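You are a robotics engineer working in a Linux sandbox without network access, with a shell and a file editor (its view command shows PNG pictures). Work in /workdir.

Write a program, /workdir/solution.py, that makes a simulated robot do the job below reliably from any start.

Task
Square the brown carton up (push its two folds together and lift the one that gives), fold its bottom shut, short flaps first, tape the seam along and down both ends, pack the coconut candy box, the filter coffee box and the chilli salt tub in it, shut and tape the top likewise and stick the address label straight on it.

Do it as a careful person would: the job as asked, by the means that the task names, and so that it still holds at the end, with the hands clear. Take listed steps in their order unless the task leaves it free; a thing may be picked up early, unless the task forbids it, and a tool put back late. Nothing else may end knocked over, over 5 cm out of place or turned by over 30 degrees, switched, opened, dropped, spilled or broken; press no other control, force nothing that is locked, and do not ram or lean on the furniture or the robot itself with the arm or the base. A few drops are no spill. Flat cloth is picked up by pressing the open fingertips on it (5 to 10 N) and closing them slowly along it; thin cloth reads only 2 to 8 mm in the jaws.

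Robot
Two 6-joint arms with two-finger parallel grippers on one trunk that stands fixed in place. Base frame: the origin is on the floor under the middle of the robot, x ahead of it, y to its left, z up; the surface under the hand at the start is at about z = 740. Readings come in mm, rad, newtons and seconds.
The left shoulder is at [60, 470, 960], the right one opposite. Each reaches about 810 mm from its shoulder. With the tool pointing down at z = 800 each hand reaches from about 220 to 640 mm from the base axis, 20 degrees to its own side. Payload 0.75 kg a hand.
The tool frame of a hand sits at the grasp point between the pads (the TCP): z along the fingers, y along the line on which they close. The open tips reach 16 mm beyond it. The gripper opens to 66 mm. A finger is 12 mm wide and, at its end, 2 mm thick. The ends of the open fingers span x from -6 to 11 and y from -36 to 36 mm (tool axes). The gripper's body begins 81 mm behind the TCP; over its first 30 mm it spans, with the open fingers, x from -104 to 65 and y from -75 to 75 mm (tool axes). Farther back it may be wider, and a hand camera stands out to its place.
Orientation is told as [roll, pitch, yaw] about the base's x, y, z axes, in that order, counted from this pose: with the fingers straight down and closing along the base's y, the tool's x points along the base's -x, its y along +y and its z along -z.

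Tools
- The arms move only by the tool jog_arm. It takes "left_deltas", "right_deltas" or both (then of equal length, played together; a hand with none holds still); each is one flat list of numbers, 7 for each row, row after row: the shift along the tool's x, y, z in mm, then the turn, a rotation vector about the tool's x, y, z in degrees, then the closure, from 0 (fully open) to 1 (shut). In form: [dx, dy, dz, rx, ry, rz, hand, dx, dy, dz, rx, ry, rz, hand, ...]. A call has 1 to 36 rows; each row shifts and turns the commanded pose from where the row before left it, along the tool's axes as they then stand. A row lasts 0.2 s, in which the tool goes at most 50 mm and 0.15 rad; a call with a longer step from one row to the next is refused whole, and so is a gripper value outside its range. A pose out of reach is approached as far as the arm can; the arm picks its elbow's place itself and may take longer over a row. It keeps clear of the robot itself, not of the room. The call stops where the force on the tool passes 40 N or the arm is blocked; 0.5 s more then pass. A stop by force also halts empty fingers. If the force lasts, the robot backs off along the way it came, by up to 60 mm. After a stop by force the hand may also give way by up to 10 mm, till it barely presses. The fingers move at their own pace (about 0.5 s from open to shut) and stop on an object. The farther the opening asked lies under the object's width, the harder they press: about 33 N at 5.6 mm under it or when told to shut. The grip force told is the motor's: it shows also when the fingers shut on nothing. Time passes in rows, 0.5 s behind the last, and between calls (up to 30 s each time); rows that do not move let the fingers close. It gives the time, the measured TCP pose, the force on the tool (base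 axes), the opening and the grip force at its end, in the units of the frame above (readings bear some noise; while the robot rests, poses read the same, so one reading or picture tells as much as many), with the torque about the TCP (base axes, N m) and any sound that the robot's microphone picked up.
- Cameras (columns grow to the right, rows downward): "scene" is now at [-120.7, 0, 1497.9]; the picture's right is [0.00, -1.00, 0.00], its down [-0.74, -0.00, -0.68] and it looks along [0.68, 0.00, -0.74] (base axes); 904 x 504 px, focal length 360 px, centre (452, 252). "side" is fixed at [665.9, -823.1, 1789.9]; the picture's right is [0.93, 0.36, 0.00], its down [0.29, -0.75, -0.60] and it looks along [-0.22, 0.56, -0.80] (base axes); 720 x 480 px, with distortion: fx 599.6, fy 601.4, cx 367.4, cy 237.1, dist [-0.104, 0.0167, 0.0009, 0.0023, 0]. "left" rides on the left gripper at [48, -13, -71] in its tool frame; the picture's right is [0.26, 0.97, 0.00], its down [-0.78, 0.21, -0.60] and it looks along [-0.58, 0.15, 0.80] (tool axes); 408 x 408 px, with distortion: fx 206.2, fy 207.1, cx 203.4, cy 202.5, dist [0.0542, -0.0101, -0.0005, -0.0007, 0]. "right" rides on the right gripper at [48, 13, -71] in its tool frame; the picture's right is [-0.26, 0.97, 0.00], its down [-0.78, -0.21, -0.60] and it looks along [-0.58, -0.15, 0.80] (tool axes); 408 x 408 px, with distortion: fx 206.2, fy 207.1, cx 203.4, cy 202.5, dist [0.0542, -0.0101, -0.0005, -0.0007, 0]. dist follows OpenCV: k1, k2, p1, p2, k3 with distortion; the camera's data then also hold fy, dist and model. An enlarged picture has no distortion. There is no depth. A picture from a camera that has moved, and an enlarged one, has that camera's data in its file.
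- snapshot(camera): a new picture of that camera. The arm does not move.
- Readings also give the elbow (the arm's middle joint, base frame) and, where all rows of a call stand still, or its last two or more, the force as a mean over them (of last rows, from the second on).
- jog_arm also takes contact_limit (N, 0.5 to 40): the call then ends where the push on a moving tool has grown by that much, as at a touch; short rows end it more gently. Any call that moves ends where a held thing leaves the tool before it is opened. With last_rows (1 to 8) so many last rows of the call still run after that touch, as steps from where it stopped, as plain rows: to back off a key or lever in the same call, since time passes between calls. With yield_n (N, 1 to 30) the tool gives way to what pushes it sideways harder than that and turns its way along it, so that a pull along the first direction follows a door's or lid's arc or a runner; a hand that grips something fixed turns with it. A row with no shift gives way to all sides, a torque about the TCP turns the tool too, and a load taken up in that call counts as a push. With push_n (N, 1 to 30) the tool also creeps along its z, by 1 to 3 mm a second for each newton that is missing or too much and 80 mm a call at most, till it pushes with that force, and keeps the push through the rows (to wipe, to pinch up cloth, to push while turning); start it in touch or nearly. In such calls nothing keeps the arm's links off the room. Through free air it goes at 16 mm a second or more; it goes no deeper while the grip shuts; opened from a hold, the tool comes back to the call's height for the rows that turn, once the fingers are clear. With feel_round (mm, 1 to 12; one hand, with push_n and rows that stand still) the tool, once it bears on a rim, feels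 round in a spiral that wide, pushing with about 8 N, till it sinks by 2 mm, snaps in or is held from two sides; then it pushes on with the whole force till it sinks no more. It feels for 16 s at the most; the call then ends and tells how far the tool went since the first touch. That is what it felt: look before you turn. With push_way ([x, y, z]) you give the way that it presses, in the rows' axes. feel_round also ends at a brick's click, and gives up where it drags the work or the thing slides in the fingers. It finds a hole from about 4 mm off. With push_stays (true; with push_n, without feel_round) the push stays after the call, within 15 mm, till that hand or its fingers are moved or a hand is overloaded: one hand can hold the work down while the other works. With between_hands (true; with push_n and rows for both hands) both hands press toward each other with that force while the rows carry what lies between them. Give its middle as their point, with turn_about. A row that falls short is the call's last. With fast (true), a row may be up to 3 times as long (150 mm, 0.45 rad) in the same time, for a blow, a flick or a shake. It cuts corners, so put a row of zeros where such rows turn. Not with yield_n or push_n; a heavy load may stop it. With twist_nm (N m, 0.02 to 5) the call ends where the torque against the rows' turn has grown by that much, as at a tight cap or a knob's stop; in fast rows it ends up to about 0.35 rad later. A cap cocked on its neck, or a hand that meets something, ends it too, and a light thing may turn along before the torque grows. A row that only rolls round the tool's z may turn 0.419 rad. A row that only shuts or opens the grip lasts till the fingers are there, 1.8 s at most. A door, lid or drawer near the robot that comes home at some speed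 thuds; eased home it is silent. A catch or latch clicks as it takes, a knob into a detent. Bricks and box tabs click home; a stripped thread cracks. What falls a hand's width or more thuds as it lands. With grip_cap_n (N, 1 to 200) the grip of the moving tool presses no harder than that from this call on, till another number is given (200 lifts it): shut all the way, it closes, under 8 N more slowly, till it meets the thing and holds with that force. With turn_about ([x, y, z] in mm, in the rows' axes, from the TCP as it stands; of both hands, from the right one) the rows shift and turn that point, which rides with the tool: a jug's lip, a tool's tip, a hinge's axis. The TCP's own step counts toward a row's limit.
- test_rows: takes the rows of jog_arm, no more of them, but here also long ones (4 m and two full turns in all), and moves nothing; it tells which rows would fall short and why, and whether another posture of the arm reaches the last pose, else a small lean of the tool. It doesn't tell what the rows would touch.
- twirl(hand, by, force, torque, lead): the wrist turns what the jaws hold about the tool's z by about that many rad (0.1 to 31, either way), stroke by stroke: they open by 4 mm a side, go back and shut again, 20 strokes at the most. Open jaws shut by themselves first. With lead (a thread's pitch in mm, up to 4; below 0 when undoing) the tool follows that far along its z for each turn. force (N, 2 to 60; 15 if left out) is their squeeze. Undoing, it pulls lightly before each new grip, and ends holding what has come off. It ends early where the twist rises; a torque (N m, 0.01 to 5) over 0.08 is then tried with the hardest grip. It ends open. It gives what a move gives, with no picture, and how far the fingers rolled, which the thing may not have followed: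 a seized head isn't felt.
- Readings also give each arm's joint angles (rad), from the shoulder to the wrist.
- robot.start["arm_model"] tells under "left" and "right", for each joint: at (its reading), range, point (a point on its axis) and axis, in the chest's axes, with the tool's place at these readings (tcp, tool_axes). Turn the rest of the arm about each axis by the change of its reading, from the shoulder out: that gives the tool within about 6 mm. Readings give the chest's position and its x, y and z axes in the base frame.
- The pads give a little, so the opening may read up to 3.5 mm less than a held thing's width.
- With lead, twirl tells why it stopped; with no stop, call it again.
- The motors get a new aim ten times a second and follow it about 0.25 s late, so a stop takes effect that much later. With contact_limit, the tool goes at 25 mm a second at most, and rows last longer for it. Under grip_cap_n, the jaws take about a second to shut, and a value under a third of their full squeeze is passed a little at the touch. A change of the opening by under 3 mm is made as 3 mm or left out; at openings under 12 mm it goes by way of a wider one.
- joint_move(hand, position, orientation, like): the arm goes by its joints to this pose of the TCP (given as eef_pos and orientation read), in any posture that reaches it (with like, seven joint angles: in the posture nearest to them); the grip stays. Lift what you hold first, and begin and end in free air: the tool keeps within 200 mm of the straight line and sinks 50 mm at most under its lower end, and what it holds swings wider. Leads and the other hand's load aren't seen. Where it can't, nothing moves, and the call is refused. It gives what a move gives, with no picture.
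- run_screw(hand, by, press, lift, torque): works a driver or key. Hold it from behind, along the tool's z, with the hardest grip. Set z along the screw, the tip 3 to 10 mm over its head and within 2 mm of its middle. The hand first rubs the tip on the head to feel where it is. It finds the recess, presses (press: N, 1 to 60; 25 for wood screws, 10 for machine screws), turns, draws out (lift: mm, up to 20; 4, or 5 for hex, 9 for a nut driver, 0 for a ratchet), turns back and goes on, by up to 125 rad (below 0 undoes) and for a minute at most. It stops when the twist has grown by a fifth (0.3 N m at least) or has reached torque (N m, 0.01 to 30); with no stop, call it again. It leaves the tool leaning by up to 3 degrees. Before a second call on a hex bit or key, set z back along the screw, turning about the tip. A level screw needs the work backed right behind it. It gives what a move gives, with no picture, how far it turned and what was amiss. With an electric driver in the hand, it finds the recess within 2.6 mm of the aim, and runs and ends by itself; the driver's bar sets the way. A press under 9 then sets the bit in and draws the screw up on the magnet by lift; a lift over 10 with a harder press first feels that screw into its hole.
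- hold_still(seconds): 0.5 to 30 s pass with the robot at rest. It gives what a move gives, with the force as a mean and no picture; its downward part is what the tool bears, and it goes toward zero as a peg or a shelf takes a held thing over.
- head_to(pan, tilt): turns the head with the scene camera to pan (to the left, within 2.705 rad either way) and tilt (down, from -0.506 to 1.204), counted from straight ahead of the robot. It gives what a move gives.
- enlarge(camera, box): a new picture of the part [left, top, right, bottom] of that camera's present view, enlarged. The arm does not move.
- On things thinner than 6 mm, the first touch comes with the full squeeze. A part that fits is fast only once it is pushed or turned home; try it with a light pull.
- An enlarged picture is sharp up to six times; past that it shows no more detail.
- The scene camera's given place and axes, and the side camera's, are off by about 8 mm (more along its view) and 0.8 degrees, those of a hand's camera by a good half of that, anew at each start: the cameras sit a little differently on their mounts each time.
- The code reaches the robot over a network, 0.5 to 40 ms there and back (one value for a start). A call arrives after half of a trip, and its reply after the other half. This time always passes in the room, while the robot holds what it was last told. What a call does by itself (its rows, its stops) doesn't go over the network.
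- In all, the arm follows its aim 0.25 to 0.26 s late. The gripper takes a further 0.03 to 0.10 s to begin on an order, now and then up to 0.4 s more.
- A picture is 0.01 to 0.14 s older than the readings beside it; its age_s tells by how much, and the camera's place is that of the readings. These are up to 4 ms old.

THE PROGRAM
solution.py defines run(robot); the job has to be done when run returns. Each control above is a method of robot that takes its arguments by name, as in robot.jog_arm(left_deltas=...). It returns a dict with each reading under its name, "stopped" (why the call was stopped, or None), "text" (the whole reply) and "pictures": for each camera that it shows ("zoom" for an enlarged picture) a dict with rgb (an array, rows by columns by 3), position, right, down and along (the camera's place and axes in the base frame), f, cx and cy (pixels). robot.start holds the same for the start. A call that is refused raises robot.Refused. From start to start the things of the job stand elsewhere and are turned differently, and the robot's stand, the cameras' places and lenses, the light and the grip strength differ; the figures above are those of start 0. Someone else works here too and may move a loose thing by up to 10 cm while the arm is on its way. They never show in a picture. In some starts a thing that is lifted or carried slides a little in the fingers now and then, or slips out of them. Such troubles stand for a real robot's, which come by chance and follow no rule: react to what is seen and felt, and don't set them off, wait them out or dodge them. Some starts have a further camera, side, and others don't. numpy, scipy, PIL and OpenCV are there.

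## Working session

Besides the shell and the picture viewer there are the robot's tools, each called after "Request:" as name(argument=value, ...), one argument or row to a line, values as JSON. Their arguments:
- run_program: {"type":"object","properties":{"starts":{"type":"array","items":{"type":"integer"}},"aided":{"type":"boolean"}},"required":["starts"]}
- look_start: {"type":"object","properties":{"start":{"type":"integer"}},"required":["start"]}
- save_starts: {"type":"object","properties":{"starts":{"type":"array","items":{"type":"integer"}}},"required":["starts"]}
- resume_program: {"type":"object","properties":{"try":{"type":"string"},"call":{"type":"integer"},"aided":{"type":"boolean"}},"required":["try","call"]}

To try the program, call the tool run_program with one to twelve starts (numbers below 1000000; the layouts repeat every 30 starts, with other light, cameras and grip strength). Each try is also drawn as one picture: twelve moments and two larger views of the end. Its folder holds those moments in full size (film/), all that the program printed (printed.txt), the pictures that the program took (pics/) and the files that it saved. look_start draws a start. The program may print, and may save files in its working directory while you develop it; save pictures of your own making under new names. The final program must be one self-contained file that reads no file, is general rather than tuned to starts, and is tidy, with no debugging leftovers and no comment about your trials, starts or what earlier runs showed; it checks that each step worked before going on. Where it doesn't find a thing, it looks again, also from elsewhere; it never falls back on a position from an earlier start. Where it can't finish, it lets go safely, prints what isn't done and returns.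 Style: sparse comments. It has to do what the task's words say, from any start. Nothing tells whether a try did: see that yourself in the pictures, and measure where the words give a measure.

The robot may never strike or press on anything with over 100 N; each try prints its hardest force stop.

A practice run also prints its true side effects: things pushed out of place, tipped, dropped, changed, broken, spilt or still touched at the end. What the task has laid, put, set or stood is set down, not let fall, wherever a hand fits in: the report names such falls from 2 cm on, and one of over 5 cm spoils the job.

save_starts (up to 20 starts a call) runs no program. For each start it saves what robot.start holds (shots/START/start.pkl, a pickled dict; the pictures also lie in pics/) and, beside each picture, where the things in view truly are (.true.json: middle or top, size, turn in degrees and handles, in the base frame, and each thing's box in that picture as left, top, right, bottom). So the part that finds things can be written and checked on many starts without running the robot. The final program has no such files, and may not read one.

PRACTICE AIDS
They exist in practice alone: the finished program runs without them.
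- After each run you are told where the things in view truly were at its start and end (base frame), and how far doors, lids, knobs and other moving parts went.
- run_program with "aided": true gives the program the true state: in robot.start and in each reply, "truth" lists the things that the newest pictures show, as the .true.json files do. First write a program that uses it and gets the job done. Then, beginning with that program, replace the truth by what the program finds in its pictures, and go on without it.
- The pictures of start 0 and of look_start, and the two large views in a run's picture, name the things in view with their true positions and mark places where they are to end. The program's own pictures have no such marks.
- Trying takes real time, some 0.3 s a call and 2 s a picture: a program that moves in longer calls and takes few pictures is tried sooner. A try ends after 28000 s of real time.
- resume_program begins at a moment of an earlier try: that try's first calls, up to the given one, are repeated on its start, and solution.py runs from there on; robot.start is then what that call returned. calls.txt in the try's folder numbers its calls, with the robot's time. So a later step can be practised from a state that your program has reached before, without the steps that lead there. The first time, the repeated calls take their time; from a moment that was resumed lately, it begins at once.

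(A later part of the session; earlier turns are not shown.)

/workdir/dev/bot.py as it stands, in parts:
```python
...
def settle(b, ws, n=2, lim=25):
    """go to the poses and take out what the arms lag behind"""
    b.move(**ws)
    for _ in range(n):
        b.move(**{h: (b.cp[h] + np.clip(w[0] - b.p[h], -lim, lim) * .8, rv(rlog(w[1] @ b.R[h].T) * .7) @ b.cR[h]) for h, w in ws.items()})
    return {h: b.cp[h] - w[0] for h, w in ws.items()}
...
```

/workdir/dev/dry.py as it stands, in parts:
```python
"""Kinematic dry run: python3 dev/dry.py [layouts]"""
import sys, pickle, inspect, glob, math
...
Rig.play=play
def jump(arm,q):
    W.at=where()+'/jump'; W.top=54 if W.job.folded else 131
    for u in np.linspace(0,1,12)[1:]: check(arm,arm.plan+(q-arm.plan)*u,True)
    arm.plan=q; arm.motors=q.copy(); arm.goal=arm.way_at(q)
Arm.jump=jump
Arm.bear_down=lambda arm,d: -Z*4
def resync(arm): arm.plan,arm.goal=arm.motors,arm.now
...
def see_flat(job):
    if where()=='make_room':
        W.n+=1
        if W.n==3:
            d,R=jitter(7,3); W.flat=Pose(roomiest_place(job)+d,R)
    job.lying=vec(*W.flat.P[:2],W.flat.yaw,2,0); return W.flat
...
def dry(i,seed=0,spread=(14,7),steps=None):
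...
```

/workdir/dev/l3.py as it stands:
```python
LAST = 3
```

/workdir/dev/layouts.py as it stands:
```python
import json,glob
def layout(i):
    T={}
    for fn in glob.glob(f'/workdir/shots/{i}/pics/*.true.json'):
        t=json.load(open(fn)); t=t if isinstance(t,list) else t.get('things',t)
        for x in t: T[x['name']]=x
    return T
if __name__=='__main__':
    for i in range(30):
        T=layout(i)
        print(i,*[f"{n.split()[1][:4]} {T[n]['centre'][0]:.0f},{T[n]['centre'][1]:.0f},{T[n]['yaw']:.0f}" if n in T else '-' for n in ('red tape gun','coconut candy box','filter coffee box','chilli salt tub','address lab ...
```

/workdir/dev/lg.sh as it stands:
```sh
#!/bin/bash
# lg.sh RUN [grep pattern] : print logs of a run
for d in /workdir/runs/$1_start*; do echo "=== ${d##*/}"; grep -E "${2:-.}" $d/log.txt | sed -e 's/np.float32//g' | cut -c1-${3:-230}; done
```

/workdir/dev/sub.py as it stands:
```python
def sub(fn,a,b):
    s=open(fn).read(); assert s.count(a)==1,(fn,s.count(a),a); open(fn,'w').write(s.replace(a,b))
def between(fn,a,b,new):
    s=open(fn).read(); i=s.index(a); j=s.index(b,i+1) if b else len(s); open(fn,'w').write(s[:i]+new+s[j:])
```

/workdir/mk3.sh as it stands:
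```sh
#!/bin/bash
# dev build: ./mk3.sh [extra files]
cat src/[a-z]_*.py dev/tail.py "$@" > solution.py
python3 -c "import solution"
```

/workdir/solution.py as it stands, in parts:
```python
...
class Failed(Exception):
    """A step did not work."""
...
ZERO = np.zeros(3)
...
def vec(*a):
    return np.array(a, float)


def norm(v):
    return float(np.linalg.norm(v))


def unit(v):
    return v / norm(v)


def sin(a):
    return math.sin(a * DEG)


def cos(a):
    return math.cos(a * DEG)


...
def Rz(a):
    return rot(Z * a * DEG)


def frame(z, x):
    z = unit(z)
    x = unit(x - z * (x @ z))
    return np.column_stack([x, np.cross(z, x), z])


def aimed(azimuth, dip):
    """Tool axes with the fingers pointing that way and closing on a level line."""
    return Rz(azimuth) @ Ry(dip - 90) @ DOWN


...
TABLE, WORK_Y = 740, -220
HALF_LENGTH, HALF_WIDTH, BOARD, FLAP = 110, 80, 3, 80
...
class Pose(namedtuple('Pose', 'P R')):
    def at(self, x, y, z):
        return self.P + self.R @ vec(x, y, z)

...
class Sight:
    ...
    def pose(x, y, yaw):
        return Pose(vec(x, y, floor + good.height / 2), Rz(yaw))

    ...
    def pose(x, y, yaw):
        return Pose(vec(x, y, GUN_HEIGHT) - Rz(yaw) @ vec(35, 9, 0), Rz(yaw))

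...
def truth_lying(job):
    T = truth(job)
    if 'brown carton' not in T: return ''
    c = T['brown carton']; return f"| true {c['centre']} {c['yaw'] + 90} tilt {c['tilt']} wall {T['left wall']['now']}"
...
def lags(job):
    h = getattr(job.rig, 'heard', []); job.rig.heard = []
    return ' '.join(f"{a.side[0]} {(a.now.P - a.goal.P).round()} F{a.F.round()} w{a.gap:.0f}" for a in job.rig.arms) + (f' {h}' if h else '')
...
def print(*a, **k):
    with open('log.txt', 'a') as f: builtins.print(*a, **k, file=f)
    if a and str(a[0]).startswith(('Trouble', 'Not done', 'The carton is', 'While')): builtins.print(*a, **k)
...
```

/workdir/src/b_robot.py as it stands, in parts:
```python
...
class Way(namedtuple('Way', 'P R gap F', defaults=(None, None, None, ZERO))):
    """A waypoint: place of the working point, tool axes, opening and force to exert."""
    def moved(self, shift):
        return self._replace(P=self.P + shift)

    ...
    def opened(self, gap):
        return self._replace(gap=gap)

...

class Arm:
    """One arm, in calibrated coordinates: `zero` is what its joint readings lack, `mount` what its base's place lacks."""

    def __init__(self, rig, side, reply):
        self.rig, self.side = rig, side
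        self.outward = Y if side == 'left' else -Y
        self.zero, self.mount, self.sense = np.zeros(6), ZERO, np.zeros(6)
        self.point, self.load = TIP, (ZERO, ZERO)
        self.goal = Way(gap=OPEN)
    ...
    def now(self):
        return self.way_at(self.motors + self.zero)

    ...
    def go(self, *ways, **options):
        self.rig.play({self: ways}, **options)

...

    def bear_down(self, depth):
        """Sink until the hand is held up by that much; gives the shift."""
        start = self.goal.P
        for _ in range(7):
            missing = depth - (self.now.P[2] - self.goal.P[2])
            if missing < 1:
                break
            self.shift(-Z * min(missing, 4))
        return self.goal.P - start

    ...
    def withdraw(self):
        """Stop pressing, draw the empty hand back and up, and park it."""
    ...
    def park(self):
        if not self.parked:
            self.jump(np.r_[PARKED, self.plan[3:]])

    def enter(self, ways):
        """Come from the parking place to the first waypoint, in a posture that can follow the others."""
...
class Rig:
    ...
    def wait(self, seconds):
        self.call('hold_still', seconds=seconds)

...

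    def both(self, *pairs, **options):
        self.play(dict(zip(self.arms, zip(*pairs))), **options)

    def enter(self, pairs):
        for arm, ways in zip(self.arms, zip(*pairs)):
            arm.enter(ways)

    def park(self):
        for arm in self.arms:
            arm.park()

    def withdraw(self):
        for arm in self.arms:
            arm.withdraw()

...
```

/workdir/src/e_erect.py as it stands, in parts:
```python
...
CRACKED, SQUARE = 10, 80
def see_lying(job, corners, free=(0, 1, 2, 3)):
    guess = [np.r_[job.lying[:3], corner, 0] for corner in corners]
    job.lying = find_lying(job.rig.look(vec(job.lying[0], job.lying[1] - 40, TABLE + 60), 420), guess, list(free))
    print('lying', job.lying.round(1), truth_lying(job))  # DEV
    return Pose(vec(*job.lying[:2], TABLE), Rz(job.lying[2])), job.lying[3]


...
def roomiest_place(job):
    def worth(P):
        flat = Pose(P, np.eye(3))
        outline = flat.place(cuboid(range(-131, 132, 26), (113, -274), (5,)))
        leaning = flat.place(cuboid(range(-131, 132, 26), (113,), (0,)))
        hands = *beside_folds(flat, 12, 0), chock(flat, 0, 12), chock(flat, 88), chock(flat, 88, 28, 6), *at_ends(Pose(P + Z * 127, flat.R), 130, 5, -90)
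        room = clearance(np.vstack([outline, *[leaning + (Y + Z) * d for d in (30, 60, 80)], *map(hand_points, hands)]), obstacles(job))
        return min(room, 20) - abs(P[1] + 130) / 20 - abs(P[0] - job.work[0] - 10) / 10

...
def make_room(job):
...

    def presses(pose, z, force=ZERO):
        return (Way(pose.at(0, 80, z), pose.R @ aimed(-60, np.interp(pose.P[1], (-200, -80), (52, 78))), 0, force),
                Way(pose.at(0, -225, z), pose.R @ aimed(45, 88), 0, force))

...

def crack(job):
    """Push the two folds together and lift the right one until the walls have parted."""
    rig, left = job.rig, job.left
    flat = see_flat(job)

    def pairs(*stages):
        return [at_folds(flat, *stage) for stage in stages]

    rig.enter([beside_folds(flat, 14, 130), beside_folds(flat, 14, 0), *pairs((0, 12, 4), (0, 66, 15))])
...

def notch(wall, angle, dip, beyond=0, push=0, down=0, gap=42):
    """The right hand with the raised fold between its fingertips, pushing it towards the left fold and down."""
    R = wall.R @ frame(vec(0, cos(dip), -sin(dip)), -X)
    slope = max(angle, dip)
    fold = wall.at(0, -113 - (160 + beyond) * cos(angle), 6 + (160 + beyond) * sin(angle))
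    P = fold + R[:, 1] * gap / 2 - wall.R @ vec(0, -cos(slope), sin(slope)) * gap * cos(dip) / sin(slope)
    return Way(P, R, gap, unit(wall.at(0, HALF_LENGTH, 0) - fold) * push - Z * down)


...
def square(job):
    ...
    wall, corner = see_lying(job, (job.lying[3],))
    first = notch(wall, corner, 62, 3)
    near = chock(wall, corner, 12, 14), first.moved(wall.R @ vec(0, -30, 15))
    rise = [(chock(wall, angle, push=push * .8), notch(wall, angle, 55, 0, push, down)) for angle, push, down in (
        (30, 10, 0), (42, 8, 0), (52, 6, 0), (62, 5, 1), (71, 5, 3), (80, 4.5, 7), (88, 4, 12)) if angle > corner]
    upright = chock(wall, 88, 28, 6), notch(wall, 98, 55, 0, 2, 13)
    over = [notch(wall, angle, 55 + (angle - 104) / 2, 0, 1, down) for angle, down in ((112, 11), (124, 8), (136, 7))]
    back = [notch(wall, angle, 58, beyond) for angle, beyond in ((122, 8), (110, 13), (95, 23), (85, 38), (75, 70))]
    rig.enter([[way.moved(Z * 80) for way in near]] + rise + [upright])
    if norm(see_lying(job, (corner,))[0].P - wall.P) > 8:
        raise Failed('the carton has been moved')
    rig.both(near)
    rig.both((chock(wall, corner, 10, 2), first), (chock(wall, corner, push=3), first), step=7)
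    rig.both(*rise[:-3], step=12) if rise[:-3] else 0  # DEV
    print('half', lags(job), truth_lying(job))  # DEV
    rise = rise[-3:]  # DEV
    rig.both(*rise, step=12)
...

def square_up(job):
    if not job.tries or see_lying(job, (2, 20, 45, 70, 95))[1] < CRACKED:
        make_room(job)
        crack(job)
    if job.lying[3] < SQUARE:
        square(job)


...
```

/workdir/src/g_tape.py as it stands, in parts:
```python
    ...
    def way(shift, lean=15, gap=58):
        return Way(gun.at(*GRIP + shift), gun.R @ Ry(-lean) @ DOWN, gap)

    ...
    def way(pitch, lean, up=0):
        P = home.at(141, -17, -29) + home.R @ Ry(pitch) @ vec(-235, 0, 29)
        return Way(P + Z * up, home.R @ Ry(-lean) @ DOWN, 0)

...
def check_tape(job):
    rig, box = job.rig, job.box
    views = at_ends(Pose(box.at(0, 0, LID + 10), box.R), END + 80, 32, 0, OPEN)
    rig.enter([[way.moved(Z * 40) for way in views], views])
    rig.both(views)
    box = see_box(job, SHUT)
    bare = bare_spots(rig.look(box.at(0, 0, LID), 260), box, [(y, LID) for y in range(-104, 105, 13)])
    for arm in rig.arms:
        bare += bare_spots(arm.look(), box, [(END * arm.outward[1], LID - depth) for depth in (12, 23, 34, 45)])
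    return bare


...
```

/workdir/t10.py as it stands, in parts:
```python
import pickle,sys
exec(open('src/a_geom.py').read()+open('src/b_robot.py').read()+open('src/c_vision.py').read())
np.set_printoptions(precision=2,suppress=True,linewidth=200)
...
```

```bash
cd /workdir && cat > /tmp/p.py <<'EOF'
import sys; sys.path.insert(0,'dev')
from sub import *
between('src/e_erect.py','def notch(','def square_up(','''def notch(wall, angle, beyond=0, push=0, down=0):
    """The right hand astride the raised fold, pushing it towards the left fold and down.

    The fingers open as the corner does, for their tips would not slide on it.
    """
    fold = wall.at(0, -113 - (160 + beyond) * cos(angle), 6 + (160 + beyond) * sin(angle))
    slope = max(angle, 58)
    upper, lower = wall.R @ Y * 42, wall.R @ vec(0, cos(slope), -sin(slope)) * 22
    R = frame(np.cross(upper - lower, wall.R @ X), wall.R @ -X)
    return Way(fold + (upper + lower) / 2, R, norm(upper - lower), unit(wall.at(0, HALF_LENGTH, 0) - fold) * push - Z * down)


def chock(wall, angle, away=0, up=0, push=0):
    """The left fingertips on the table behind the left fold, leaning out of the way of its wall."""
    dip = min(68, 134 - angle)
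    return Way(wall.at(0, 117 + away, 4 * cos(dip) + up), wall.R @ aimed(-90, dip), 40, wall.R @ vec(0, 1, .6) * -push)


def square(job):
    """Raise the wall well past upright and keep it there a while, so that it springs back to square."""
    rig, left, right = job.rig, job.left, job.right
    rig.withdraw()
    wall, corner = see_lying(job, (job.lying[3],))
    first = notch(wall, corner, 4)
    near = chock(wall, corner, 12, 14), first.moved(wall.R @ vec(0, -30, 15))
    rise = [(chock(wall, angle, push=push), notch(wall, angle, 0, push, down)) for angle, push, down in (
        (30, 10, 0), (42, 8, 0), (52, 6, 0), (62, 5, 1), (72, 5, 2), (82, 5, 2), (91, 5, 3), (91, 5, 14)) if angle > corner]
    upright = chock(wall, 91, 30, 1), notch(wall, 100, 0, 2, 15)
    over = [notch(wall, angle, 0, 1, down) for angle, down in ((112, 12), (124, 9), (136, 7))]
    back = [notch(wall, *stage).opened(62) for stage in ((122, 6), (110, 11), (95, 20), (85, 35), (75, 70))]
    rig.enter([[way.moved(Z * 80) for way in near]] + rise + [upright])
    if norm(see_lying(job, (corner,))[0].P - wall.P) > 8:
        raise Failed('the carton has been moved')
    rig.both(near)
    rig.both((chock(wall, corner, 10, 2), first), (chock(wall, corner, push=3), first), step=7)
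    rig.both(*rise[:-4], step=12) if rise[:-4] else 0  # DEV
    print('half', lags(job), truth_lying(job))  # DEV
    rise = rise[-4:]  # DEV
    rig.both(*rise, step=12)
    print('risen', lags(job), truth_lying(job))  # DEV
    rig.both(upright, step=12)
    print('upright', lags(job), truth_lying(job))  # DEV
    left.go(chock(wall, 91, 45, 40), chock(wall, 91, 110, 110), step=20)
    left.park()
    right.go(over[0], step=12)
    print('past', lags(job))  # DEV
    if see_lying(job, (40, 70, 90, 112))[1] > 100:
        right.go(*over[1:], step=12)
        rig.wait(8)
        print('over', lags(job), truth_lying(job))  # DEV
        right.go(*back[:2], step=15)
    right.go(*back[2:], step=15)
    if see_lying(job, (25, 45, 75, 90, 105))[1] < SQUARE:
        raise Failed('the carton is not square')


''')
sub('src/e_erect.py','chock(flat, 0, 12), chock(flat, 88), chock(flat, 88, 28, 6),','chock(flat, 0, 12), chock(flat, 91), chock(flat, 91, 30, 1),')
between('src/b_robot.py','    def bear_down(','    def jump(','')
sub('src/b_robot.py','''    def both(self, *pairs, **options):''','''    def settle(self):
        """Let both pressing hands sink until they bear on something with just their force; gives their heights."""
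        for _ in range(6):
            misses = [arm.now.P[2] - arm.goal.P[2] for arm in self.arms]
            if np.abs(misses).max() < 1.5:
                break
            self.both([arm.goal.moved(Z * miss) for arm, miss in zip(self.arms, misses)])
        return [arm.goal.P[2] for arm in self.arms]

    def both(self, *pairs, **options):''')
between('src/e_erect.py','    def presses(','def crack(','''    def presses(pose, heights=(TABLE + 16,) * 2, force=ZERO):
        dip = np.interp(pose.P[1], (-200, -80), (52, 78))
        return (Way(pose.at(0, 80, heights[0] - TABLE), pose.R @ aimed(-60, dip), 0, force),
                Way(pose.at(0, -225, heights[1] - TABLE), pose.R @ aimed(45, 88), 0, force))

    for attempt in range(4):
        flat = see_flat(job)
        print('flat', job.lying.round(1), truth_lying(job))  # DEV
        if norm(flat.P - goal) < 12 + 6 * attempt and abs(flat.yaw) < 4 + 2 * attempt:
            return
        stations = [Pose(flat.P + (goal - flat.P) * u, Rz(flat.yaw * (1 - u))) for u in np.linspace(0, 1, 5)]
        drag = unit(goal - flat.P) * 2.5
        rig.enter([raised(presses(flat), 95)] + [presses(station) for station in stations])
        rig.both(raised(presses(flat), 30))
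        if norm(see_flat(job).P - flat.P) < 15:
            rig.both(presses(flat), presses(flat, force=-Z * 9), step=12)
            heights = rig.settle()
            print('settled', vec(*heights) - TABLE, lags(job))  # DEV
            rig.both(*[presses(station, heights, drag - Z * 9) for station in stations], step=12, turn=.05, hold=1)
            rig.both(raised(presses(stations[-1]), 10), step=15)
        rig.withdraw()
    raise Failed('the flat carton did not slide')


''')
sub('src/e_erect.py','rig.enter([[way.moved(Z * 80) for way in near]] + rise','rig.enter([raised(near, 80)] + rise')
sub('src/g_tape.py','rig.enter([[way.moved(Z * 40) for way in views], views])','rig.enter([raised(views, 40), views])')
sub('src/b_robot.py','class Arm:','''def raised(ways, by):
    return [way.moved(Z * by) for way in ways]


class Arm:''')
sub('dev/dry.py','Arm.bear_down=lambda arm,d: -Z*4','Rig.settle=lambda rig: [TABLE+7]*2')
EOF
python3 /tmp/p.py && ./mk3.sh dev/l3.py && python3 -c "
from solution import *
w=Pose(ZERO,np.eye(3))
for a in (22,58,90,136): n=notch(w,a); print(n.P,n.R[:,2],n.R[:,0],n.gap)
" && timeout 500 python3 dev/dry.py | sed -e "s/| \['.*//" | grep '|' | cut -c1-250
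```

```text
0 | 1square_up.square.l-things=-0 
1 | 1square_up.square.l-things=-3 
2 | 1square_up.square.l-things=-10 
4 | 6pack.pick.l-things=-0 
5 | 1square_up.crack.r-things=2 | 1square_up.square.l-things=2 
6 | FAIL 1square_up ['square_up', 'crack'] the left arm cannot reach [ 388. -111.  742.] | FAIL 2stand ['stand', 'enter'] the right arm has no way through [[382.0, -519.0, 977.0], [383.0, -489 | 1square_up.make_room.r-things=-5 | 1square_up.withdraw.
7 | 1square_up.withdraw.l-room=2 | 1square_up.crack.l-room=1 | 1square_up.crack.r-things=-4 | 1square_up.square.l-things=-6 | 1square_up.square.l-room=1 
11 | FAIL 4tape ['tape', 'run_tape'] the right arm cannot reach [413. -98. 929.] | 1square_up.withdraw.l-room=3 | 1square_up.crack.l-room=2 | 1square_up.square.l-room=1 
12 | 1square_up.crack.r-things=2 | 1square_up.square.l-things=-8 | 5turn_over.turn_over.r-things=-0 
13 | 1square_up.crack.r-things=-3 | 1square_up.square.l-things=-2 | 5turn_over.turn_over.r-things=-0 
14 | 5turn_over.turn_over.r-things=-0 
15 | 1square_up.crack.r-things=1 | 1square_up.square.l-things=-2 
16 | 3shut.crease/jump.r-jumpbox=5 | 6pack.pick.l-things=2 
17 | 6pack.pick/jump.r-jumpbox=1 
19 | 1square_up.square.l-things=-2 
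21 | 1square_up.crack.r-things=3 | 1square_up.square.l-things=1 
22 | 1square_up.crack.l-room=4 | 1square_up.square.l-room=3 
24 | 1square_up.make_room.r-things=-9 | 1square_up.withdraw.r-things=-3 | 1square_up.crack.r-things=-7 | 1square_up.square.r-things=1 
25 | 1square_up.crack.r-things=-8 | 6pack.pick.l-things=3 
26 | 1square_up.crack.l-things=-0 | 1square_up.square.l-things=-14 
27 | 1square_up.withdraw.l-room=2 | 1square_up.crack.l-things=2 | 1square_up.crack.l-room=1 | 1square_up.square.l-things=-0 | 1square_up.square.l-room=1 | 2stand.stand.l-things=1 | 5turn_over.turn_over.l-things=3 
28 | 3shut.crease/jump.r-jumpbox=7 
```

```bash
cd /workdir && rm -f log.txt && cat > /tmp/p.py <<'EOF'
import sys; sys.path.insert(0,'dev')
from sub import *
between('src/e_erect.py','def chock(','def square(','''def chock(wall, angle, away=0, up=0, push=0):
    """The left fingertips behind the left fold, leaning out of the way of its wall."""
    z = np.interp(angle, (62, 91), (1.5, 12))
    return Way(wall.at(0, 117 + away, z + up), wall.R @ aimed(-90, min(70, 147 - angle)) @ Rz(180), 40,
               wall.R @ vec(0, 1, .6 * (angle < 65)) * -push)


''')
EOF
python3 /tmp/p.py && timeout 500 python3 dev/dry.py | sed -e "s/| \['.*//" | grep '|' | cut -c1-250
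```

```text
4 | 6pack.pick.l-things=-0 
5 | 1square_up.square.l-things=3 
11 | FAIL 4tape ['tape', 'run_tape'] the right arm cannot reach [413. -98. 929.] 
12 | 5turn_over.turn_over.r-things=-0 
13 | 1square_up.crack.r-things=-1 | 5turn_over.turn_over.r-things=-0 
14 | 5turn_over.turn_over.r-things=-0 
15 | 1square_up.square.l-things=3 
16 | 3shut.crease/jump.r-jumpbox=5 | 6pack.pick.l-things=2 
17 | 6pack.pick/jump.r-jumpbox=1 
19 | 1square_up.square.l-things=1 
24 | 1square_up.make_room.r-things=-9 | 1square_up.withdraw.r-things=-3 | 1square_up.crack.r-things=-7 | 1square_up.square.r-things=1 
25 | 1square_up.square.l-things=-2 | 6pack.pick.l-things=3 
26 | 1square_up.square.l-things=2 
27 | 1square_up.square.l-things=3 | 2stand.stand.l-things=1 | 5turn_over.turn_over.l-things=3 
28 | 3shut.crease/jump.r-jumpbox=7 
```

```bash
cd /workdir && echo "LAST = 6" > dev/l6.py && ./mk3.sh dev/l6.py
```

```text
(no output)
```

Request:
run_program(
  starts=[18,27,19,24],
  aided=true,
)

```text
start 18: the program ran to its end; ended at 473 s after 319 calls; force stops 4, the hardest at 51 N; side effects: parcel gun is still touched; parcel front bottom is still touched; picture: runs/076_start18/film.png
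truly, at the start (base frame, mm): brown carton middle [450.0, -20.0, 742.0], turned -90.0 degrees; coconut candy box middle [326.0, 271.0, 757.0], turned -58.0 degrees; brown carton inside top [405.0, -20.0, 823.0], turned -90.0 degrees; filter coffee box middle [436.0, 320.0, 760.0], turned 79.0 degrees; chilli salt tub middle [445.0, 226.0, 763.0], turned -90.0 degrees; address label middle [555.0, 260.0, 815.0], turned -90.0 degrees; brown carton left bottom flap middle [363.0, 10.0, 748.0], turned to 0.0 degrees (shut 90.0, open 0.0); brown carton front bottom flap middle [359.0, -20.0, 742.0], turned to 0.0 degrees (shut 90.0, open 0.0); brown carton left wall middle [450.0, 10.0, 748.0], turned to 2.0 degrees (shut 90.0, open 0.0); brown carton back bottom flap middle [359.0, -180.0, 751.0], turned to 0.0 degrees (shut 90.0, open 0.0); label feeder middle [581.0, 260.0, 777.0], turned -90.0 degrees; brown carton back wall middle [450.0, -180.0, 751.0], turned to 178.0 degrees (shut 90.0, open 0.0); brown carton right bottom flap middle [363.0, -210.0, 745.0], turned to -0.0 degrees (shut 90.0, open 0.0); brown carton left top flap middle [537.0, 10.0, 748.0], turned to 0.0 degrees (shut 90.0, open 0.0); brown carton front top flap middle [541.0, -20.0, 742.0], turned to 0.0 degrees (shut 90.0, open 0.0); brown carton right wall middle [450.0, -210.0, 745.0], turned to 2.0 degrees (shut 90.0, open 0.0)
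truly, at the end (base frame, mm): brown carton middle [356.0, -632.0, 871.0], turned -79.0 degrees; coconut candy box middle [326.0, 271.0, 757.0], turned -58.0 degrees; brown carton inside top [436.0, -617.0, 916.0], turned -79.0 degrees; filter coffee box middle [436.0, 320.0, 760.0], turned 79.0 degrees; chilli salt tub middle [445.0, 226.0, 763.0], turned -90.0 degrees; address label middle [555.0, 260.0, 815.0], turned -90.0 degrees; brown carton left wall middle [416.0, -507.0, 871.0], turned to 89.7 degrees (shut 90.0, open 0.0); brown carton left top flap middle [416.0, -507.0, 784.0], turned to -0.0 degrees (shut 90.0, open 0.0); brown carton left bottom flap middle [423.0, -547.0, 918.0], turned to 90.0 degrees (shut 90.0, open 0.0); red tape gun middle [515.0, -427.0, 821.0], turned 11.0 degrees; brown carton back bottom flap middle [477.0, -610.0, 922.0], turned to 90.2 degrees (shut 90.0, open 0.0); brown carton back wall middle [517.0, -602.0, 871.0], turned to 90.3 degrees (shut 90.0, open 0.0); brown carton front bottom flap middle [396.0, -624.0, 922.0], turned to 90.3 degrees (shut 90.0, open 0.0); brown carton back top flap middle [513.0, -603.0, 780.0], turned to 5.6 degrees (shut 90.0, open 0.0); brown carton front top flap middle [352.0, -633.0, 780.0], turned to -5.5 degrees (shut 90.0, open 0.0); brown carton right bottom flap middle [450.0, -687.0, 914.0], turned to 94.9 degrees (shut 90.0, open 0.0)
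truly, parts that move: brown carton left bottom flap turns from 90 (shut) to 0 (open) degrees: 0 at the start, 0 to 107.6 on the way, 90 at the end; brown carton front bottom flap turns from 90 (shut) to 0 (open) degrees: 0 at the start, 0 to 90.4 on the way, 90.3 at the end; brown carton left wall turns from 90 (shut) to 0 (open) degrees: 2 at the start, 2 to 135 on the way, 89.7 at the end; brown carton back bottom flap turns from 90 (shut) to 0 (open) degrees: 0 at the start, 0 to 90.6 on the way, 90.2 at the end; brown carton back wall turns from 90 (shut) to 0 (open) degrees: 178 at the start, 45 to 178 on the way, 90.3 at the end; brown carton right bottom flap turns from 90 (shut) to 0 (open) degrees: -0 at the start, -0 to 158.6 on the way, 94.9 at the end; brown carton left top flap turns from 90 (shut) to 0 (open) degrees: 0 at the start, 0 to 0 on the way, -0 at the end; brown carton front top flap turns from 90 (shut) to 0 (open) degrees: 0 at the start, -5.5 to 1.5 on the way, -5.5 at the end
Trouble taping the bottom: the tape does not cover the seam and both ends.
Trouble taping the bottom: stopped in row 21 (right hand): the force on the tool passed its limit at 51 N (the readings are from after the stop); the commanded pose is now the measured one.
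While letting go: stopped in row 22 (right hand): the force on the tool passed its limit at 46 N (the readings are from after the stop); the commanded pose is now the measured one
While letting go: stopped in row 22 (right hand): the force on the tool passed its limit at 44 N (the readings are from after the stop); the commanded pose is now the measured one
While letting go: stopped in row 22 (right hand): the force on the tool passed its limit at 48 N (the readings are from after the stop); the commanded pose is now the measured one
Not done: taping the bottom, turning the carton upright, packing the goods, folding the top shut, taping the top, sticking the label on.

start 27: the program ran to its end; ended at 491 s after 338 calls; force stops 0; side effects: none; picture: runs/076_start27/film.png
truly, at the start (base frame, mm): brown carton middle [351.0, -158.0, 742.0], turned -84.0 degrees; coconut candy box middle [317.0, 57.0, 757.0], turned -12.0 degrees; brown carton inside top [307.0, -163.0, 823.0], turned -84.0 degrees; filter coffee box middle [333.0, 348.0, 760.0], turned -7.0 degrees; chilli salt tub middle [297.0, 253.0, 763.0], turned -5.0 degrees; address label middle [457.0, 79.0, 815.0], turned -91.0 degrees; brown carton left wall middle [348.0, -128.0, 748.0], turned to 2.0 degrees (shut 90.0, open 0.0); brown carton back wall middle [368.0, -317.0, 751.0], turned to 178.0 degrees (shut 90.0, open 0.0); brown carton front top flap middle [442.0, -148.0, 742.0], turned to 0.0 degrees (shut 90.0, open 0.0); brown carton left top flap middle [435.0, -119.0, 748.0], turned to 0.0 degrees (shut 90.0, open 0.0); brown carton left bottom flap middle [261.0, -138.0, 748.0], turned to 0.0 degrees (shut 90.0, open 0.0); brown carton front bottom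 flap middle [260.0, -168.0, 742.0], turned to 0.0 degrees (shut 90.0, open 0.0); brown carton back top flap middle [459.0, -307.0, 751.0], turned to 0.0 degrees (shut 90.0, open 0.0); brown carton back bottom flap middle [278.0, -327.0, 751.0], turned to 0.0 degrees (shut 90.0, open 0.0); brown carton right wall middle [372.0, -347.0, 745.0], turned to 2.0 degrees (shut 90.0, open 0.0); brown carton right top flap middle [459.0, -337.0, 745.0], turned to -0.0 degrees (shut 90.0, open 0.0)
truly, at the end (base frame, mm): brown carton middle [318.0, -262.0, 871.0], turned -88.0 degrees; coconut candy box middle [317.0, 57.0, 757.0], turned -12.0 degrees; brown carton inside top [400.0, -259.0, 916.0], turned -88.0 degrees; filter coffee box middle [333.0, 348.0, 760.0], turned -7.0 degrees; chilli salt tub middle [297.0, 253.0, 763.0], turned -5.0 degrees; address label middle [457.0, 79.0, 815.0], turned -91.0 degrees; brown carton front bottom flap middle [359.0, -261.0, 922.0], turned to 90.3 degrees (shut 90.0, open 0.0); brown carton right bottom flap middle [403.0, -330.0, 915.0], turned to 94.7 degrees (shut 90.0, open 0.0); brown carton back bottom flap middle [441.0, -256.0, 922.0], turned to 90.3 degrees (shut 90.0, open 0.0); brown carton left bottom flap middle [398.0, -187.0, 918.0], turned to 90.0 degrees (shut 90.0, open 0.0); brown carton right wall middle [405.0, -370.0, 871.0], turned to 90.4 degrees (shut 90.0, open 0.0); brown carton back wall middle [482.0, -255.0, 871.0], turned to 89.6 degrees (shut 90.0, open 0.0); brown carton left wall middle [396.0, -147.0, 871.0], turned to 90.4 degrees (shut 90.0, open 0.0); brown carton front top flap middle [318.0, -262.0, 780.0], turned to -1.0 degrees (shut 90.0, open 0.0); brown carton right top flap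 middle [404.0, -371.0, 784.0], turned to -0.3 degrees (shut 90.0, open 0.0)
truly, parts that move: brown carton left wall turns from 90 (shut) to 0 (open) degrees: 2 at the start, 2 to 135 on the way, 90.4 at the end; brown carton back wall turns from 90 (shut) to 0 (open) degrees: 178 at the start, 45 to 178 on the way, 89.6 at the end; brown carton front top flap turns from 90 (shut) to 0 (open) degrees: 0 at the start, -1 to 1.3 on the way, -1 at the end; brown carton left top flap turns from 90 (shut) to 0 (open) degrees: 0 at the start, 0 to 0.5 on the way, 0.5 at the end; brown carton left bottom flap turns from 90 (shut) to 0 (open) degrees: 0 at the start, 0 to 107.7 on the way, 90 at the end; brown carton front bottom flap turns from 90 (shut) to 0 (open) degrees: 0 at the start, 0 to 90.3 on the way, 90.3 at the end; brown carton back top flap turns from 90 (shut) to 0 (open) degrees: 0 at the start, -0.4 to 2.6 on the way, 2.6 at the end; brown carton back bottom flap turns from 90 (shut) to 0 (open) degrees: 0 at the start, 0 to 90.7 on the way, 90.3 at the end
Trouble taping the bottom: the tape does not cover the seam and both ends.
Trouble taping the bottom: the tape does not cover the seam and both ends.
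Not done: taping the bottom, turning the carton upright, packing the goods, folding the top shut, taping the top, sticking the label on.

start 19: the program ran to its end; ended at 471 s after 334 calls; force stops 0; side effects: none; picture: runs/076_start19/film.png
truly, at the start (base frame, mm): brown carton middle [357.0, -113.0, 742.0], turned -100.0 degrees; coconut candy box middle [553.0, 45.0, 757.0], turned -179.0 degrees; brown carton inside top [313.0, -106.0, 823.0], turned -100.0 degrees; filter coffee box middle [340.0, 293.0, 760.0], turned -140.0 degrees; chilli salt tub middle [398.0, 83.0, 763.0], turned -168.0 degrees; address label middle [559.0, 162.0, 815.0], turned -78.0 degrees; brown carton left wall middle [362.0, -83.0, 748.0], turned to 2.0 degrees (shut 90.0, open 0.0); brown carton left bottom flap middle [276.0, -69.0, 748.0], turned to 0.0 degrees (shut 90.0, open 0.0); brown carton front bottom flap middle [267.0, -98.0, 742.0], turned to 0.0 degrees (shut 90.0, open 0.0); brown carton left top flap middle [448.0, -98.0, 748.0], turned to 0.0 degrees (shut 90.0, open 0.0); brown carton front top flap middle [447.0, -128.0, 742.0], turned to 0.0 degrees (shut 90.0, open 0.0); brown carton back wall middle [330.0, -271.0, 751.0], turned to 178.0 degrees (shut 90.0, open 0.0); brown carton back bottom flap middle [240.0, -255.0, 751.0], turned to 0.0 degrees (shut 90.0, open 0.0); brown carton back top flap middle [420.0, -286.0, 751.0], turned to 0.0 degrees (shut 90.0, open 0.0); label feeder middle [585.0, 167.0, 777.0], turned -78.0 degrees
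truly, at the end (base frame, mm): brown carton middle [303.0, -205.0, 871.0], turned -84.0 degrees; coconut candy box middle [553.0, 45.0, 757.0], turned -179.0 degrees; brown carton inside top [385.0, -197.0, 916.0], turned -84.0 degrees; filter coffee box middle [340.0, 293.0, 760.0], turned -140.0 degrees; chilli salt tub middle [398.0, 94.0, 763.0], turned -164.0 degrees; address label middle [559.0, 162.0, 815.0], turned -78.0 degrees; brown carton right bottom flap middle [391.0, -267.0, 914.0], turned to 95.8 degrees (shut 90.0, open 0.0); brown carton right wall middle [396.0, -308.0, 871.0], turned to 90.3 degrees (shut 90.0, open 0.0); brown carton back bottom flap middle [426.0, -192.0, 922.0], turned to 90.2 degrees (shut 90.0, open 0.0); brown carton front bottom flap middle [344.0, -201.0, 922.0], turned to 90.3 degrees (shut 90.0, open 0.0); brown carton back wall middle [466.0, -188.0, 871.0], turned to 89.7 degrees (shut 90.0, open 0.0); brown carton left bottom flap middle [378.0, -125.0, 918.0], turned to 90.0 degrees (shut 90.0, open 0.0); red tape gun middle [256.0, -531.0, 767.0], turned 97.0 degrees
truly, parts that move: brown carton left wall turns from 90 (shut) to 0 (open) degrees: 2 at the start, 2 to 135 on the way, 90.3 at the end; brown carton left bottom flap turns from 90 (shut) to 0 (open) degrees: 0 at the start, 0 to 107.8 on the way, 90 at the end; brown carton front bottom flap turns from 90 (shut) to 0 (open) degrees: 0 at the start, -1.5 to 90.3 on the way, 90.3 at the end; brown carton left top flap turns from 90 (shut) to 0 (open) degrees: 0 at the start, 0 to 0 on the way, -0 at the end; brown carton front top flap turns from 90 (shut) to 0 (open) degrees: 0 at the start, -1.3 to 2 on the way, 1.3 at the end; brown carton back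 wall turns from 90 (shut) to 0 (open) degrees: 178 at the start, 45 to 178 on the way, 89.7 at the end; brown carton back bottom flap turns from 90 (shut) to 0 (open) degrees: 0 at the start, -1.5 to 90.7 on the way, 90.2 at the end; brown carton back top flap turns from 90 (shut) to 0 (open) degrees: 0 at the start, -0.3 to 2.6 on the way, 0.3 at the end
Trouble taping the bottom: the tape does not cover the seam and both ends.
Trouble taping the bottom: the tape gun is not seen.
Not done: taping the bottom, turning the carton upright, packing the goods, folding the top shut, taping the top, sticking the label on.

start 24: the program crashed; ended at 49 s after 43 calls; force stops 0; side effects: none; picture: runs/076_start24/film.png
truly, at the start (base frame, mm): brown carton middle [436.0, -91.0, 742.0], turned -89.0 degrees; coconut candy box middle [429.0, 98.0, 757.0], turned 16.0 degrees; brown carton inside top [391.0, -92.0, 823.0], turned -89.0 degrees; filter coffee box middle [434.0, 245.0, 760.0], turned -141.0 degrees; chilli salt tub middle [316.0, 316.0, 763.0], turned 62.0 degrees; address label middle [587.0, 222.0, 815.0], turned -111.0 degrees; brown carton left bottom flap middle [348.0, -63.0, 748.0], turned to 0.0 degrees (shut 90.0, open 0.0); brown carton front bottom flap middle [344.0, -93.0, 742.0], turned to 0.0 degrees (shut 90.0, open 0.0); brown carton left wall middle [435.0, -61.0, 748.0], turned to 2.0 degrees (shut 90.0, open 0.0); brown carton back bottom flap middle [347.0, -253.0, 751.0], turned to 0.0 degrees (shut 90.0, open 0.0); brown carton back wall middle [439.0, -251.0, 751.0], turned to 178.0 degrees (shut 90.0, open 0.0); brown carton left top flap middle [523.0, -59.0, 748.0], turned to 0.0 degrees (shut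 90.0, open 0.0); brown carton right bottom flap middle [352.0, -283.0, 745.0], turned to -0.0 degrees (shut 90.0, open 0.0); brown carton front top flap middle [527.0, -90.0, 742.0], turned to 0.0 degrees (shut 90.0, open 0.0); label feeder middle [611.0, 213.0, 777.0], turned -111.0 degrees; brown carton right wall middle [439.0, -281.0, 745.0], turned to 2.0 degrees (shut 90.0, open 0.0)
truly, at the end (base frame, mm): brown carton middle [436.0, -91.0, 742.0], turned -89.0 degrees; coconut candy box middle [429.0, 98.0, 757.0], turned 16.0 degrees; brown carton inside top [391.0, -92.0, 823.0], turned -89.0 degrees; filter coffee box middle [434.0, 245.0, 760.0], turned -141.0 degrees; chilli salt tub middle [316.0, 316.0, 763.0], turned 62.0 degrees; address label middle [587.0, 222.0, 815.0], turned -111.0 degrees; red tape gun middle [500.0, -430.0, 769.0], turned 4.0 degrees
truly, parts that move: brown carton left bottom flap turns from 90 (shut) to 0 (open) degrees: 0 at the start, 0 to 0 on the way, 0 at the end; brown carton front bottom flap turns from 90 (shut) to 0 (open) degrees: 0 at the start, 0 to 0 on the way, 0 at the end; brown carton left wall turns from 90 (shut) to 0 (open) degrees: 2 at the start, 2 to 2 on the way, 2 at the end; brown carton back bottom flap turns from 90 (shut) to 0 (open) degrees: 0 at the start, 0 to 0 on the way, 0 at the end; brown carton back wall turns from 90 (shut) to 0 (open) degrees: 178 at the start, 178 to 178 on the way, 178 at the end; brown carton left top flap turns from 90 (shut) to 0 (open) degrees: 0 at the start, 0 to 0 on the way, 0 at the end; brown carton right bottom flap turns from 90 (shut) to 0 (open) degrees: -0 at the start, -0 to -0 on the way, -0 at the end; brown carton front top flap turns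 from 90 (shut) to 0 (open) degrees: 0 at the start, 0 to 0 on the way, 0 at the end
Trouble finding the things: the fingertips are not seen.
Traceback (most recent call last):
  File "solution.py", line 1801, in attempt
    step(job)
    ~~~~^^^^^
  File "solution.py", line 918, in survey
    calibrate(job)
    ~~~~~~~~~^^^^^
  File "solution.py", line 828, in calibrate
    raise Failed('the fingertips are not seen')
<run_path>.Failed: the fingertips are not seen

During handling of the above exception, another exception occurred:

Traceback (most recent call last):
  File "solution.py", line 1816, in run
    if not attempt(job, *step):
           ~~~~~~~^^^^^^^^^^^^
  File "solution.py", line 1805, in attempt
    trouble(job, failure)  # DEV
    ~~~~~~~^^^^^^^^^^^^^^
  File "solution.py", line 1911, in trouble
    print('  FAILED call', job.rig.n, 't', round(job.rig.t), lags(job), truth_box(job), [f'{l.name}:{l.lineno}' for l in traceback.extract_tb(e.__traceback__)[2:5]]); shot(job, f'fail{job.rig.n}')
                                                                                                                                                                       ~~~~^^^^^^^^^^^^^^^^^^^^^^^^^
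  File "solution.py", line 1866, in shot
    P = job.work + Z * 100 if P is None else P
        ~~~~~~~~~^~~~~~~~~
TypeError: unsupported operand type(s) for +: 'NoneType' and 'float'
```

```bash
cd /workdir; dev/lg.sh 076 'settled|half|risen|upright|over ' 190 | sed -e 's/(the readings.*//'; sed -n '/MARK stand/,$p' runs/076_start27/log.txt | cut -c1-220 | sed -e 's/np.float[0-9]*//g'
```

```text
=== 076_start18
q0.99 e1.00 settled [9.298 12.06] l [-4 1 -1] F[2 1 17] w0 r [-2 -2 0] F[-3 -2 16] w0
half l [2 0 0] F[-3 10 10] w40 r [0 0 0] F[-1 -6 -2] w39 | true [377.0, -61.0, 742.0] 2.0 tilt 0 wall 62.8
risen l [-4 0 -7] F[7 -5 -12] w40 r [-2 3 0] F[-4 -7 17] w53 | true [373.0, -61.0, 745.0] 3.0 tilt 2 wall 93.0
upright l [2 0 -2] F[6 -6 -5] w40 r [-3 2 -2] F[-5 -4 15] w55 | true [373.0, -61.0, 742.0] 3.0 tilt 0 wall 100.1
over l [5 -1 -13] F[0 -1 -2] w40 r [3 -2 1] F[-4 -8 11] w60 | true [381.0, -61.0, 742.0] 2.0 tilt 0 wall 135.0
Trouble taping the bottom: the tape does not cover the seam and both ends.
Not done: taping the bottom, turning the carton upright, packing the goods, folding the top shut, taping the top, sticking the label on.
=== 076_start19
q1.00 e1.00 settled [10.15 14.73] l [-3 1 0] F[-1 1 17] w0 r [-3 0 0] F[-2 0 15] w0
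half l [3 -1 0] F[-1 8 10] w39 r [1 0 0] F[2 -6 0] w40 | true [373.0, -134.0, 743.0] 1.0 tilt 0 wall 63.2
risen l [-4 2 -9] F[7 -6 -12] w40 r [-2 4 0] F[-3 -6 17] w55 | true [367.0, -132.0, 745.0] 1.0 tilt 1 wall 91.8
upright l [-1 -1 0] F[6 -8 -4] w40 r [-4 4 -2] F[-5 -4 14] w56 | true [367.0, -132.0, 742.0] 2.0 tilt 0 wall 100.4
over l [6 -1 -14] F[3 1 0] w40 r [2 0 2] F[-4 -8 12] w60 | true [375.0, -133.0, 742.0] 1.0 tilt 0 wall 135.0
Trouble taping the bottom: the tape does not cover the seam and both ends.
Not done: taping the bottom, turning the carton upright, packing the goods, folding the top shut, taping the top, sticking the label on.
=== 076_start24
=== 076_start27
q1.00 e1.00 settled [9.103 13.29] l [-2 3 0] F[-1 4 18] w0 r [-3 -1 0] F[-1 -2 16] w0
half l [2 -2 0] F[-3 12 7] w40 r [0 -1 0] F[2 -7 0] w39 | true [347.0, -211.0, 742.0] 1.0 tilt 0 wall 62.5
risen l [-5 -1 -8] F[9 -12 -10] w40 r [-2 2 0] F[-1 -2 13] w50 | true [343.0, -211.0, 744.0] 2.0 tilt 1 wall 93.0
upright l [0 0 -1] F[7 -10 -6] w40 r [-3 5 -2] F[-4 -1 11] w52 | true [343.0, -210.0, 742.0] 2.0 tilt 0 wall 102.4
over l [6 -1 -13] F[1 -1 0] w40 r [1 1 2] F[-3 -6 12] w61 | true [349.0, -206.0, 742.0] 2.0 tilt 0 wall 135.0
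Trouble taping the bottom: the tape does not cover the seam and both ends.
Trouble taping the bottom: the tape does not cover the seam and both ends.
Not done: taping the bottom, turning the carton upright, packing the goods, folding the top shut, taping the top, sticking the label on.
MARK stand 159 t 194
box [370.5 -223 -0.8] 0.98 0.96 | true [372 -222 871] 1.0 tilt 90 wall 88.5 bot [0, 0, 0, 0] top [1, 0, 0, 0]
box [370.5 -223 0.2] 0.98 0.96 | true [372 -222 871] 1.0 tilt 90 wall 88.5 bot [0, 0, 0, 0] top [1, 0, 0, 0]
shorts l [-2 -2 -3] F[-5 8 3] w61 r [-1 0 -3] F[1 -1 2] w61 | true [370 -223 871] 1.0 tilt 90 wall 88.3 bot [0, 108, 0, 107] top [0, 0, 0, 0]
box [368.5 -223 0.2] 0.98 1.0 | true [370 -223 871] 1.0 tilt 90 wall 88.3 bot [0, 61, 0, 60] top [0, 0, 0, 0]
STOP 184 stopped in row 4 (right hand): the held thing left the tool; the commanded pose is now the measured one
crease l [0 0 0] F[-1 0 0] w61 r [-1 1 -1] F[3 2 -5] w18 | true [368 -216 874] 2.0 tilt 90 wall 88.1 bot [0, 61, 0, 158] top [0, 0, 1, 0]
box [366.5 -217 1.2] 0.98 1.0 | true [368 -218 871] 2.0 tilt 90 wall 87.7 bot [0, 61, 0, 95] top [0, 0, 1, 0]
pin l [-2 -3 -4] F[1 -1 16] w40 r [1 1 -3] F[0 -1 -1] w0 | true [368 -218 872] 2.0 tilt 90 wall 87.7 bot [0, 105, 0, 95] top [0, 0, 1, 0]
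far l [-3 -3 -4] F[1 -1 15] w40 r [-1 -1 2] F[1 -3 17] w0 | true [362 -218 872] 0.0 tilt 90 wall 90.2 bot [91, 106, 0, 96] top [0, 0, 1, 0]
near l [2 -3 3] F[2 -4 15] w66 r [2 -1 1] F[3 -3 19] w0 | true [366 -218 871] 0.0 tilt 90 wall 90.4 bot [90, 90, 90, 95] top [2, 0, -1, 0]
held l [3 -3 2] F[3 -4 22] w66 r [0 1 -1] F[0 2 -4] w0 | true [364 -218 871] 0.0 tilt 90 wall 90.4 bot [90, 90, 90, 95] top [1, 0, 0, 0]
MARK shut 208 t 268
held gun [-28 1.5 -7.6] 0.93 [-113.9 -36.5 205.4] | true roller in tool [-113.5 -36.2 205.6] turn [-0.6 -27.3 2.3]
held gun [7.2 7.5 -8.5] 0.94 [20.8 -37 236] | true roller in tool [17.2 -36.7 236.2] turn [0.2 7.4 0.3]
held gun [25 11.6 -10.8] 0.89 [89.3 -36.7 219.8] | true roller in tool [89.4 -38.4 217.8] turn [0.8 26.2 1.3]
[0.01, 0.01, 0.01, 0.01, 0.0, 0.01, 0.0]
[0.67, 0.66, 0.64, 0.65, 0.64, 0.64, 0.65]
[-11 -270 11] psi 25 tilt 5 F[-5 6 -9] box [6 9 0] ['rip, rip', 'rip, snap', 'rip, rip', 'rip, rip, snap', 'rip, rip, snap']
laid l [5 -1 -10] F[5 -2 3] w0 r [5 -1 3] F[2 -2 2] w22 [558 -531 771]
back [2.37 -0.8125 0] -0.25
box [372.5 -209.5 5.2] 0.99 0.96 | true [373 -208 871] 6.0 tilt 90 wall 90.4 bot [90, 90, 90, 95] top [0, 0, 1, 0]
[0.01, 0.01, 0.01, 0.02, 0.66, 0.64, 0.64, 0.65, 0.64, 0.63, 0.65, 0.67, 0.66, 0.64, 0.63, 0.65, 0.66]
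[0.45, 0.02, 0.03, 0.02]
[0.43, 0.44, 0.4, 0.43]
Trouble taping the bottom: the tape does not cover the seam and both ends.
  FAILED call 267 t 376 l [-1 0 -2] F[2 0 4] w66 r [0 1 -1] F[2 0 2] w66 | true [373 -208 871] 6.0 tilt 90 wall 90.4 bot [90, 90, 90, 95] top [0, 0, 1, 0] []
box [372 -208.5 4.8] 0.96 0.96 | true [373 -208 871] 6.0 tilt 90 wall 90.4 bot [90, 90, 90, 95] top [0, 0, 1, 0]
held gun [-29.2 -2.2 -8.5] 0.93 [-117.3 -36.4 199.7] | true roller in tool [-116.2 -36.5 202] turn [-0.6 -28.3 2.4]
held gun [9.8 0 -9.2] 0.94 [28.9 -36.9 227.1] | true roller in tool [23.5 -37.8 233.7] turn [0.3 9.5 -1.5]
[0.68, 0.65, 0.66, 0.66, 0.64, 0.64, 0.64]
[25 -98 67] psi 49 tilt -1 F[-6 5 4] box [3 -62 0] ['rip, rip', 'rip, rip, rip, rip', 'rip, snap, rip, rip', 'snap']
laid l [5 -1 -9] F[4 -2 4] w0 r [3 -1 3] F[2 -1 3] w22 [559 -531 772]
back [2.275 -2.395 0] 0.25
box [397 -259.5 1.8] 1.0 0.97 | true [400 -258 871] 2.0 tilt 90 wall 90.4 bot [90, 90, 90, 95] top [3, 0, -1, 0]
[0.01, 0.01, 0.0, 0.69, 0.69, 0.71, 0.67, 0.66, 0.65, 0.67, 0.65, 0.65, 0.65, 0.66, 0.65, 0.65, 0.67]
[0.41, 0.3, 0.25, 0.21]
[0.46, 0.37, 0.35, 0.35]
Trouble taping the bottom: the tape does not cover the seam and both ends.
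  FAILED call 331 t 482 l [1 0 -2] F[2 -1 5] w66 r [-1 2 -1] F[2 0 3] w66 | true [400 -258 871] 2.0 tilt 90 wall 90.4 bot [90, 90, 90, 95] top [3, 0, -1, 0] []
Not done: taping the bottom, turning the carton upright, packing the goods, folding the top shut, taping the top, sticking the label on.
```

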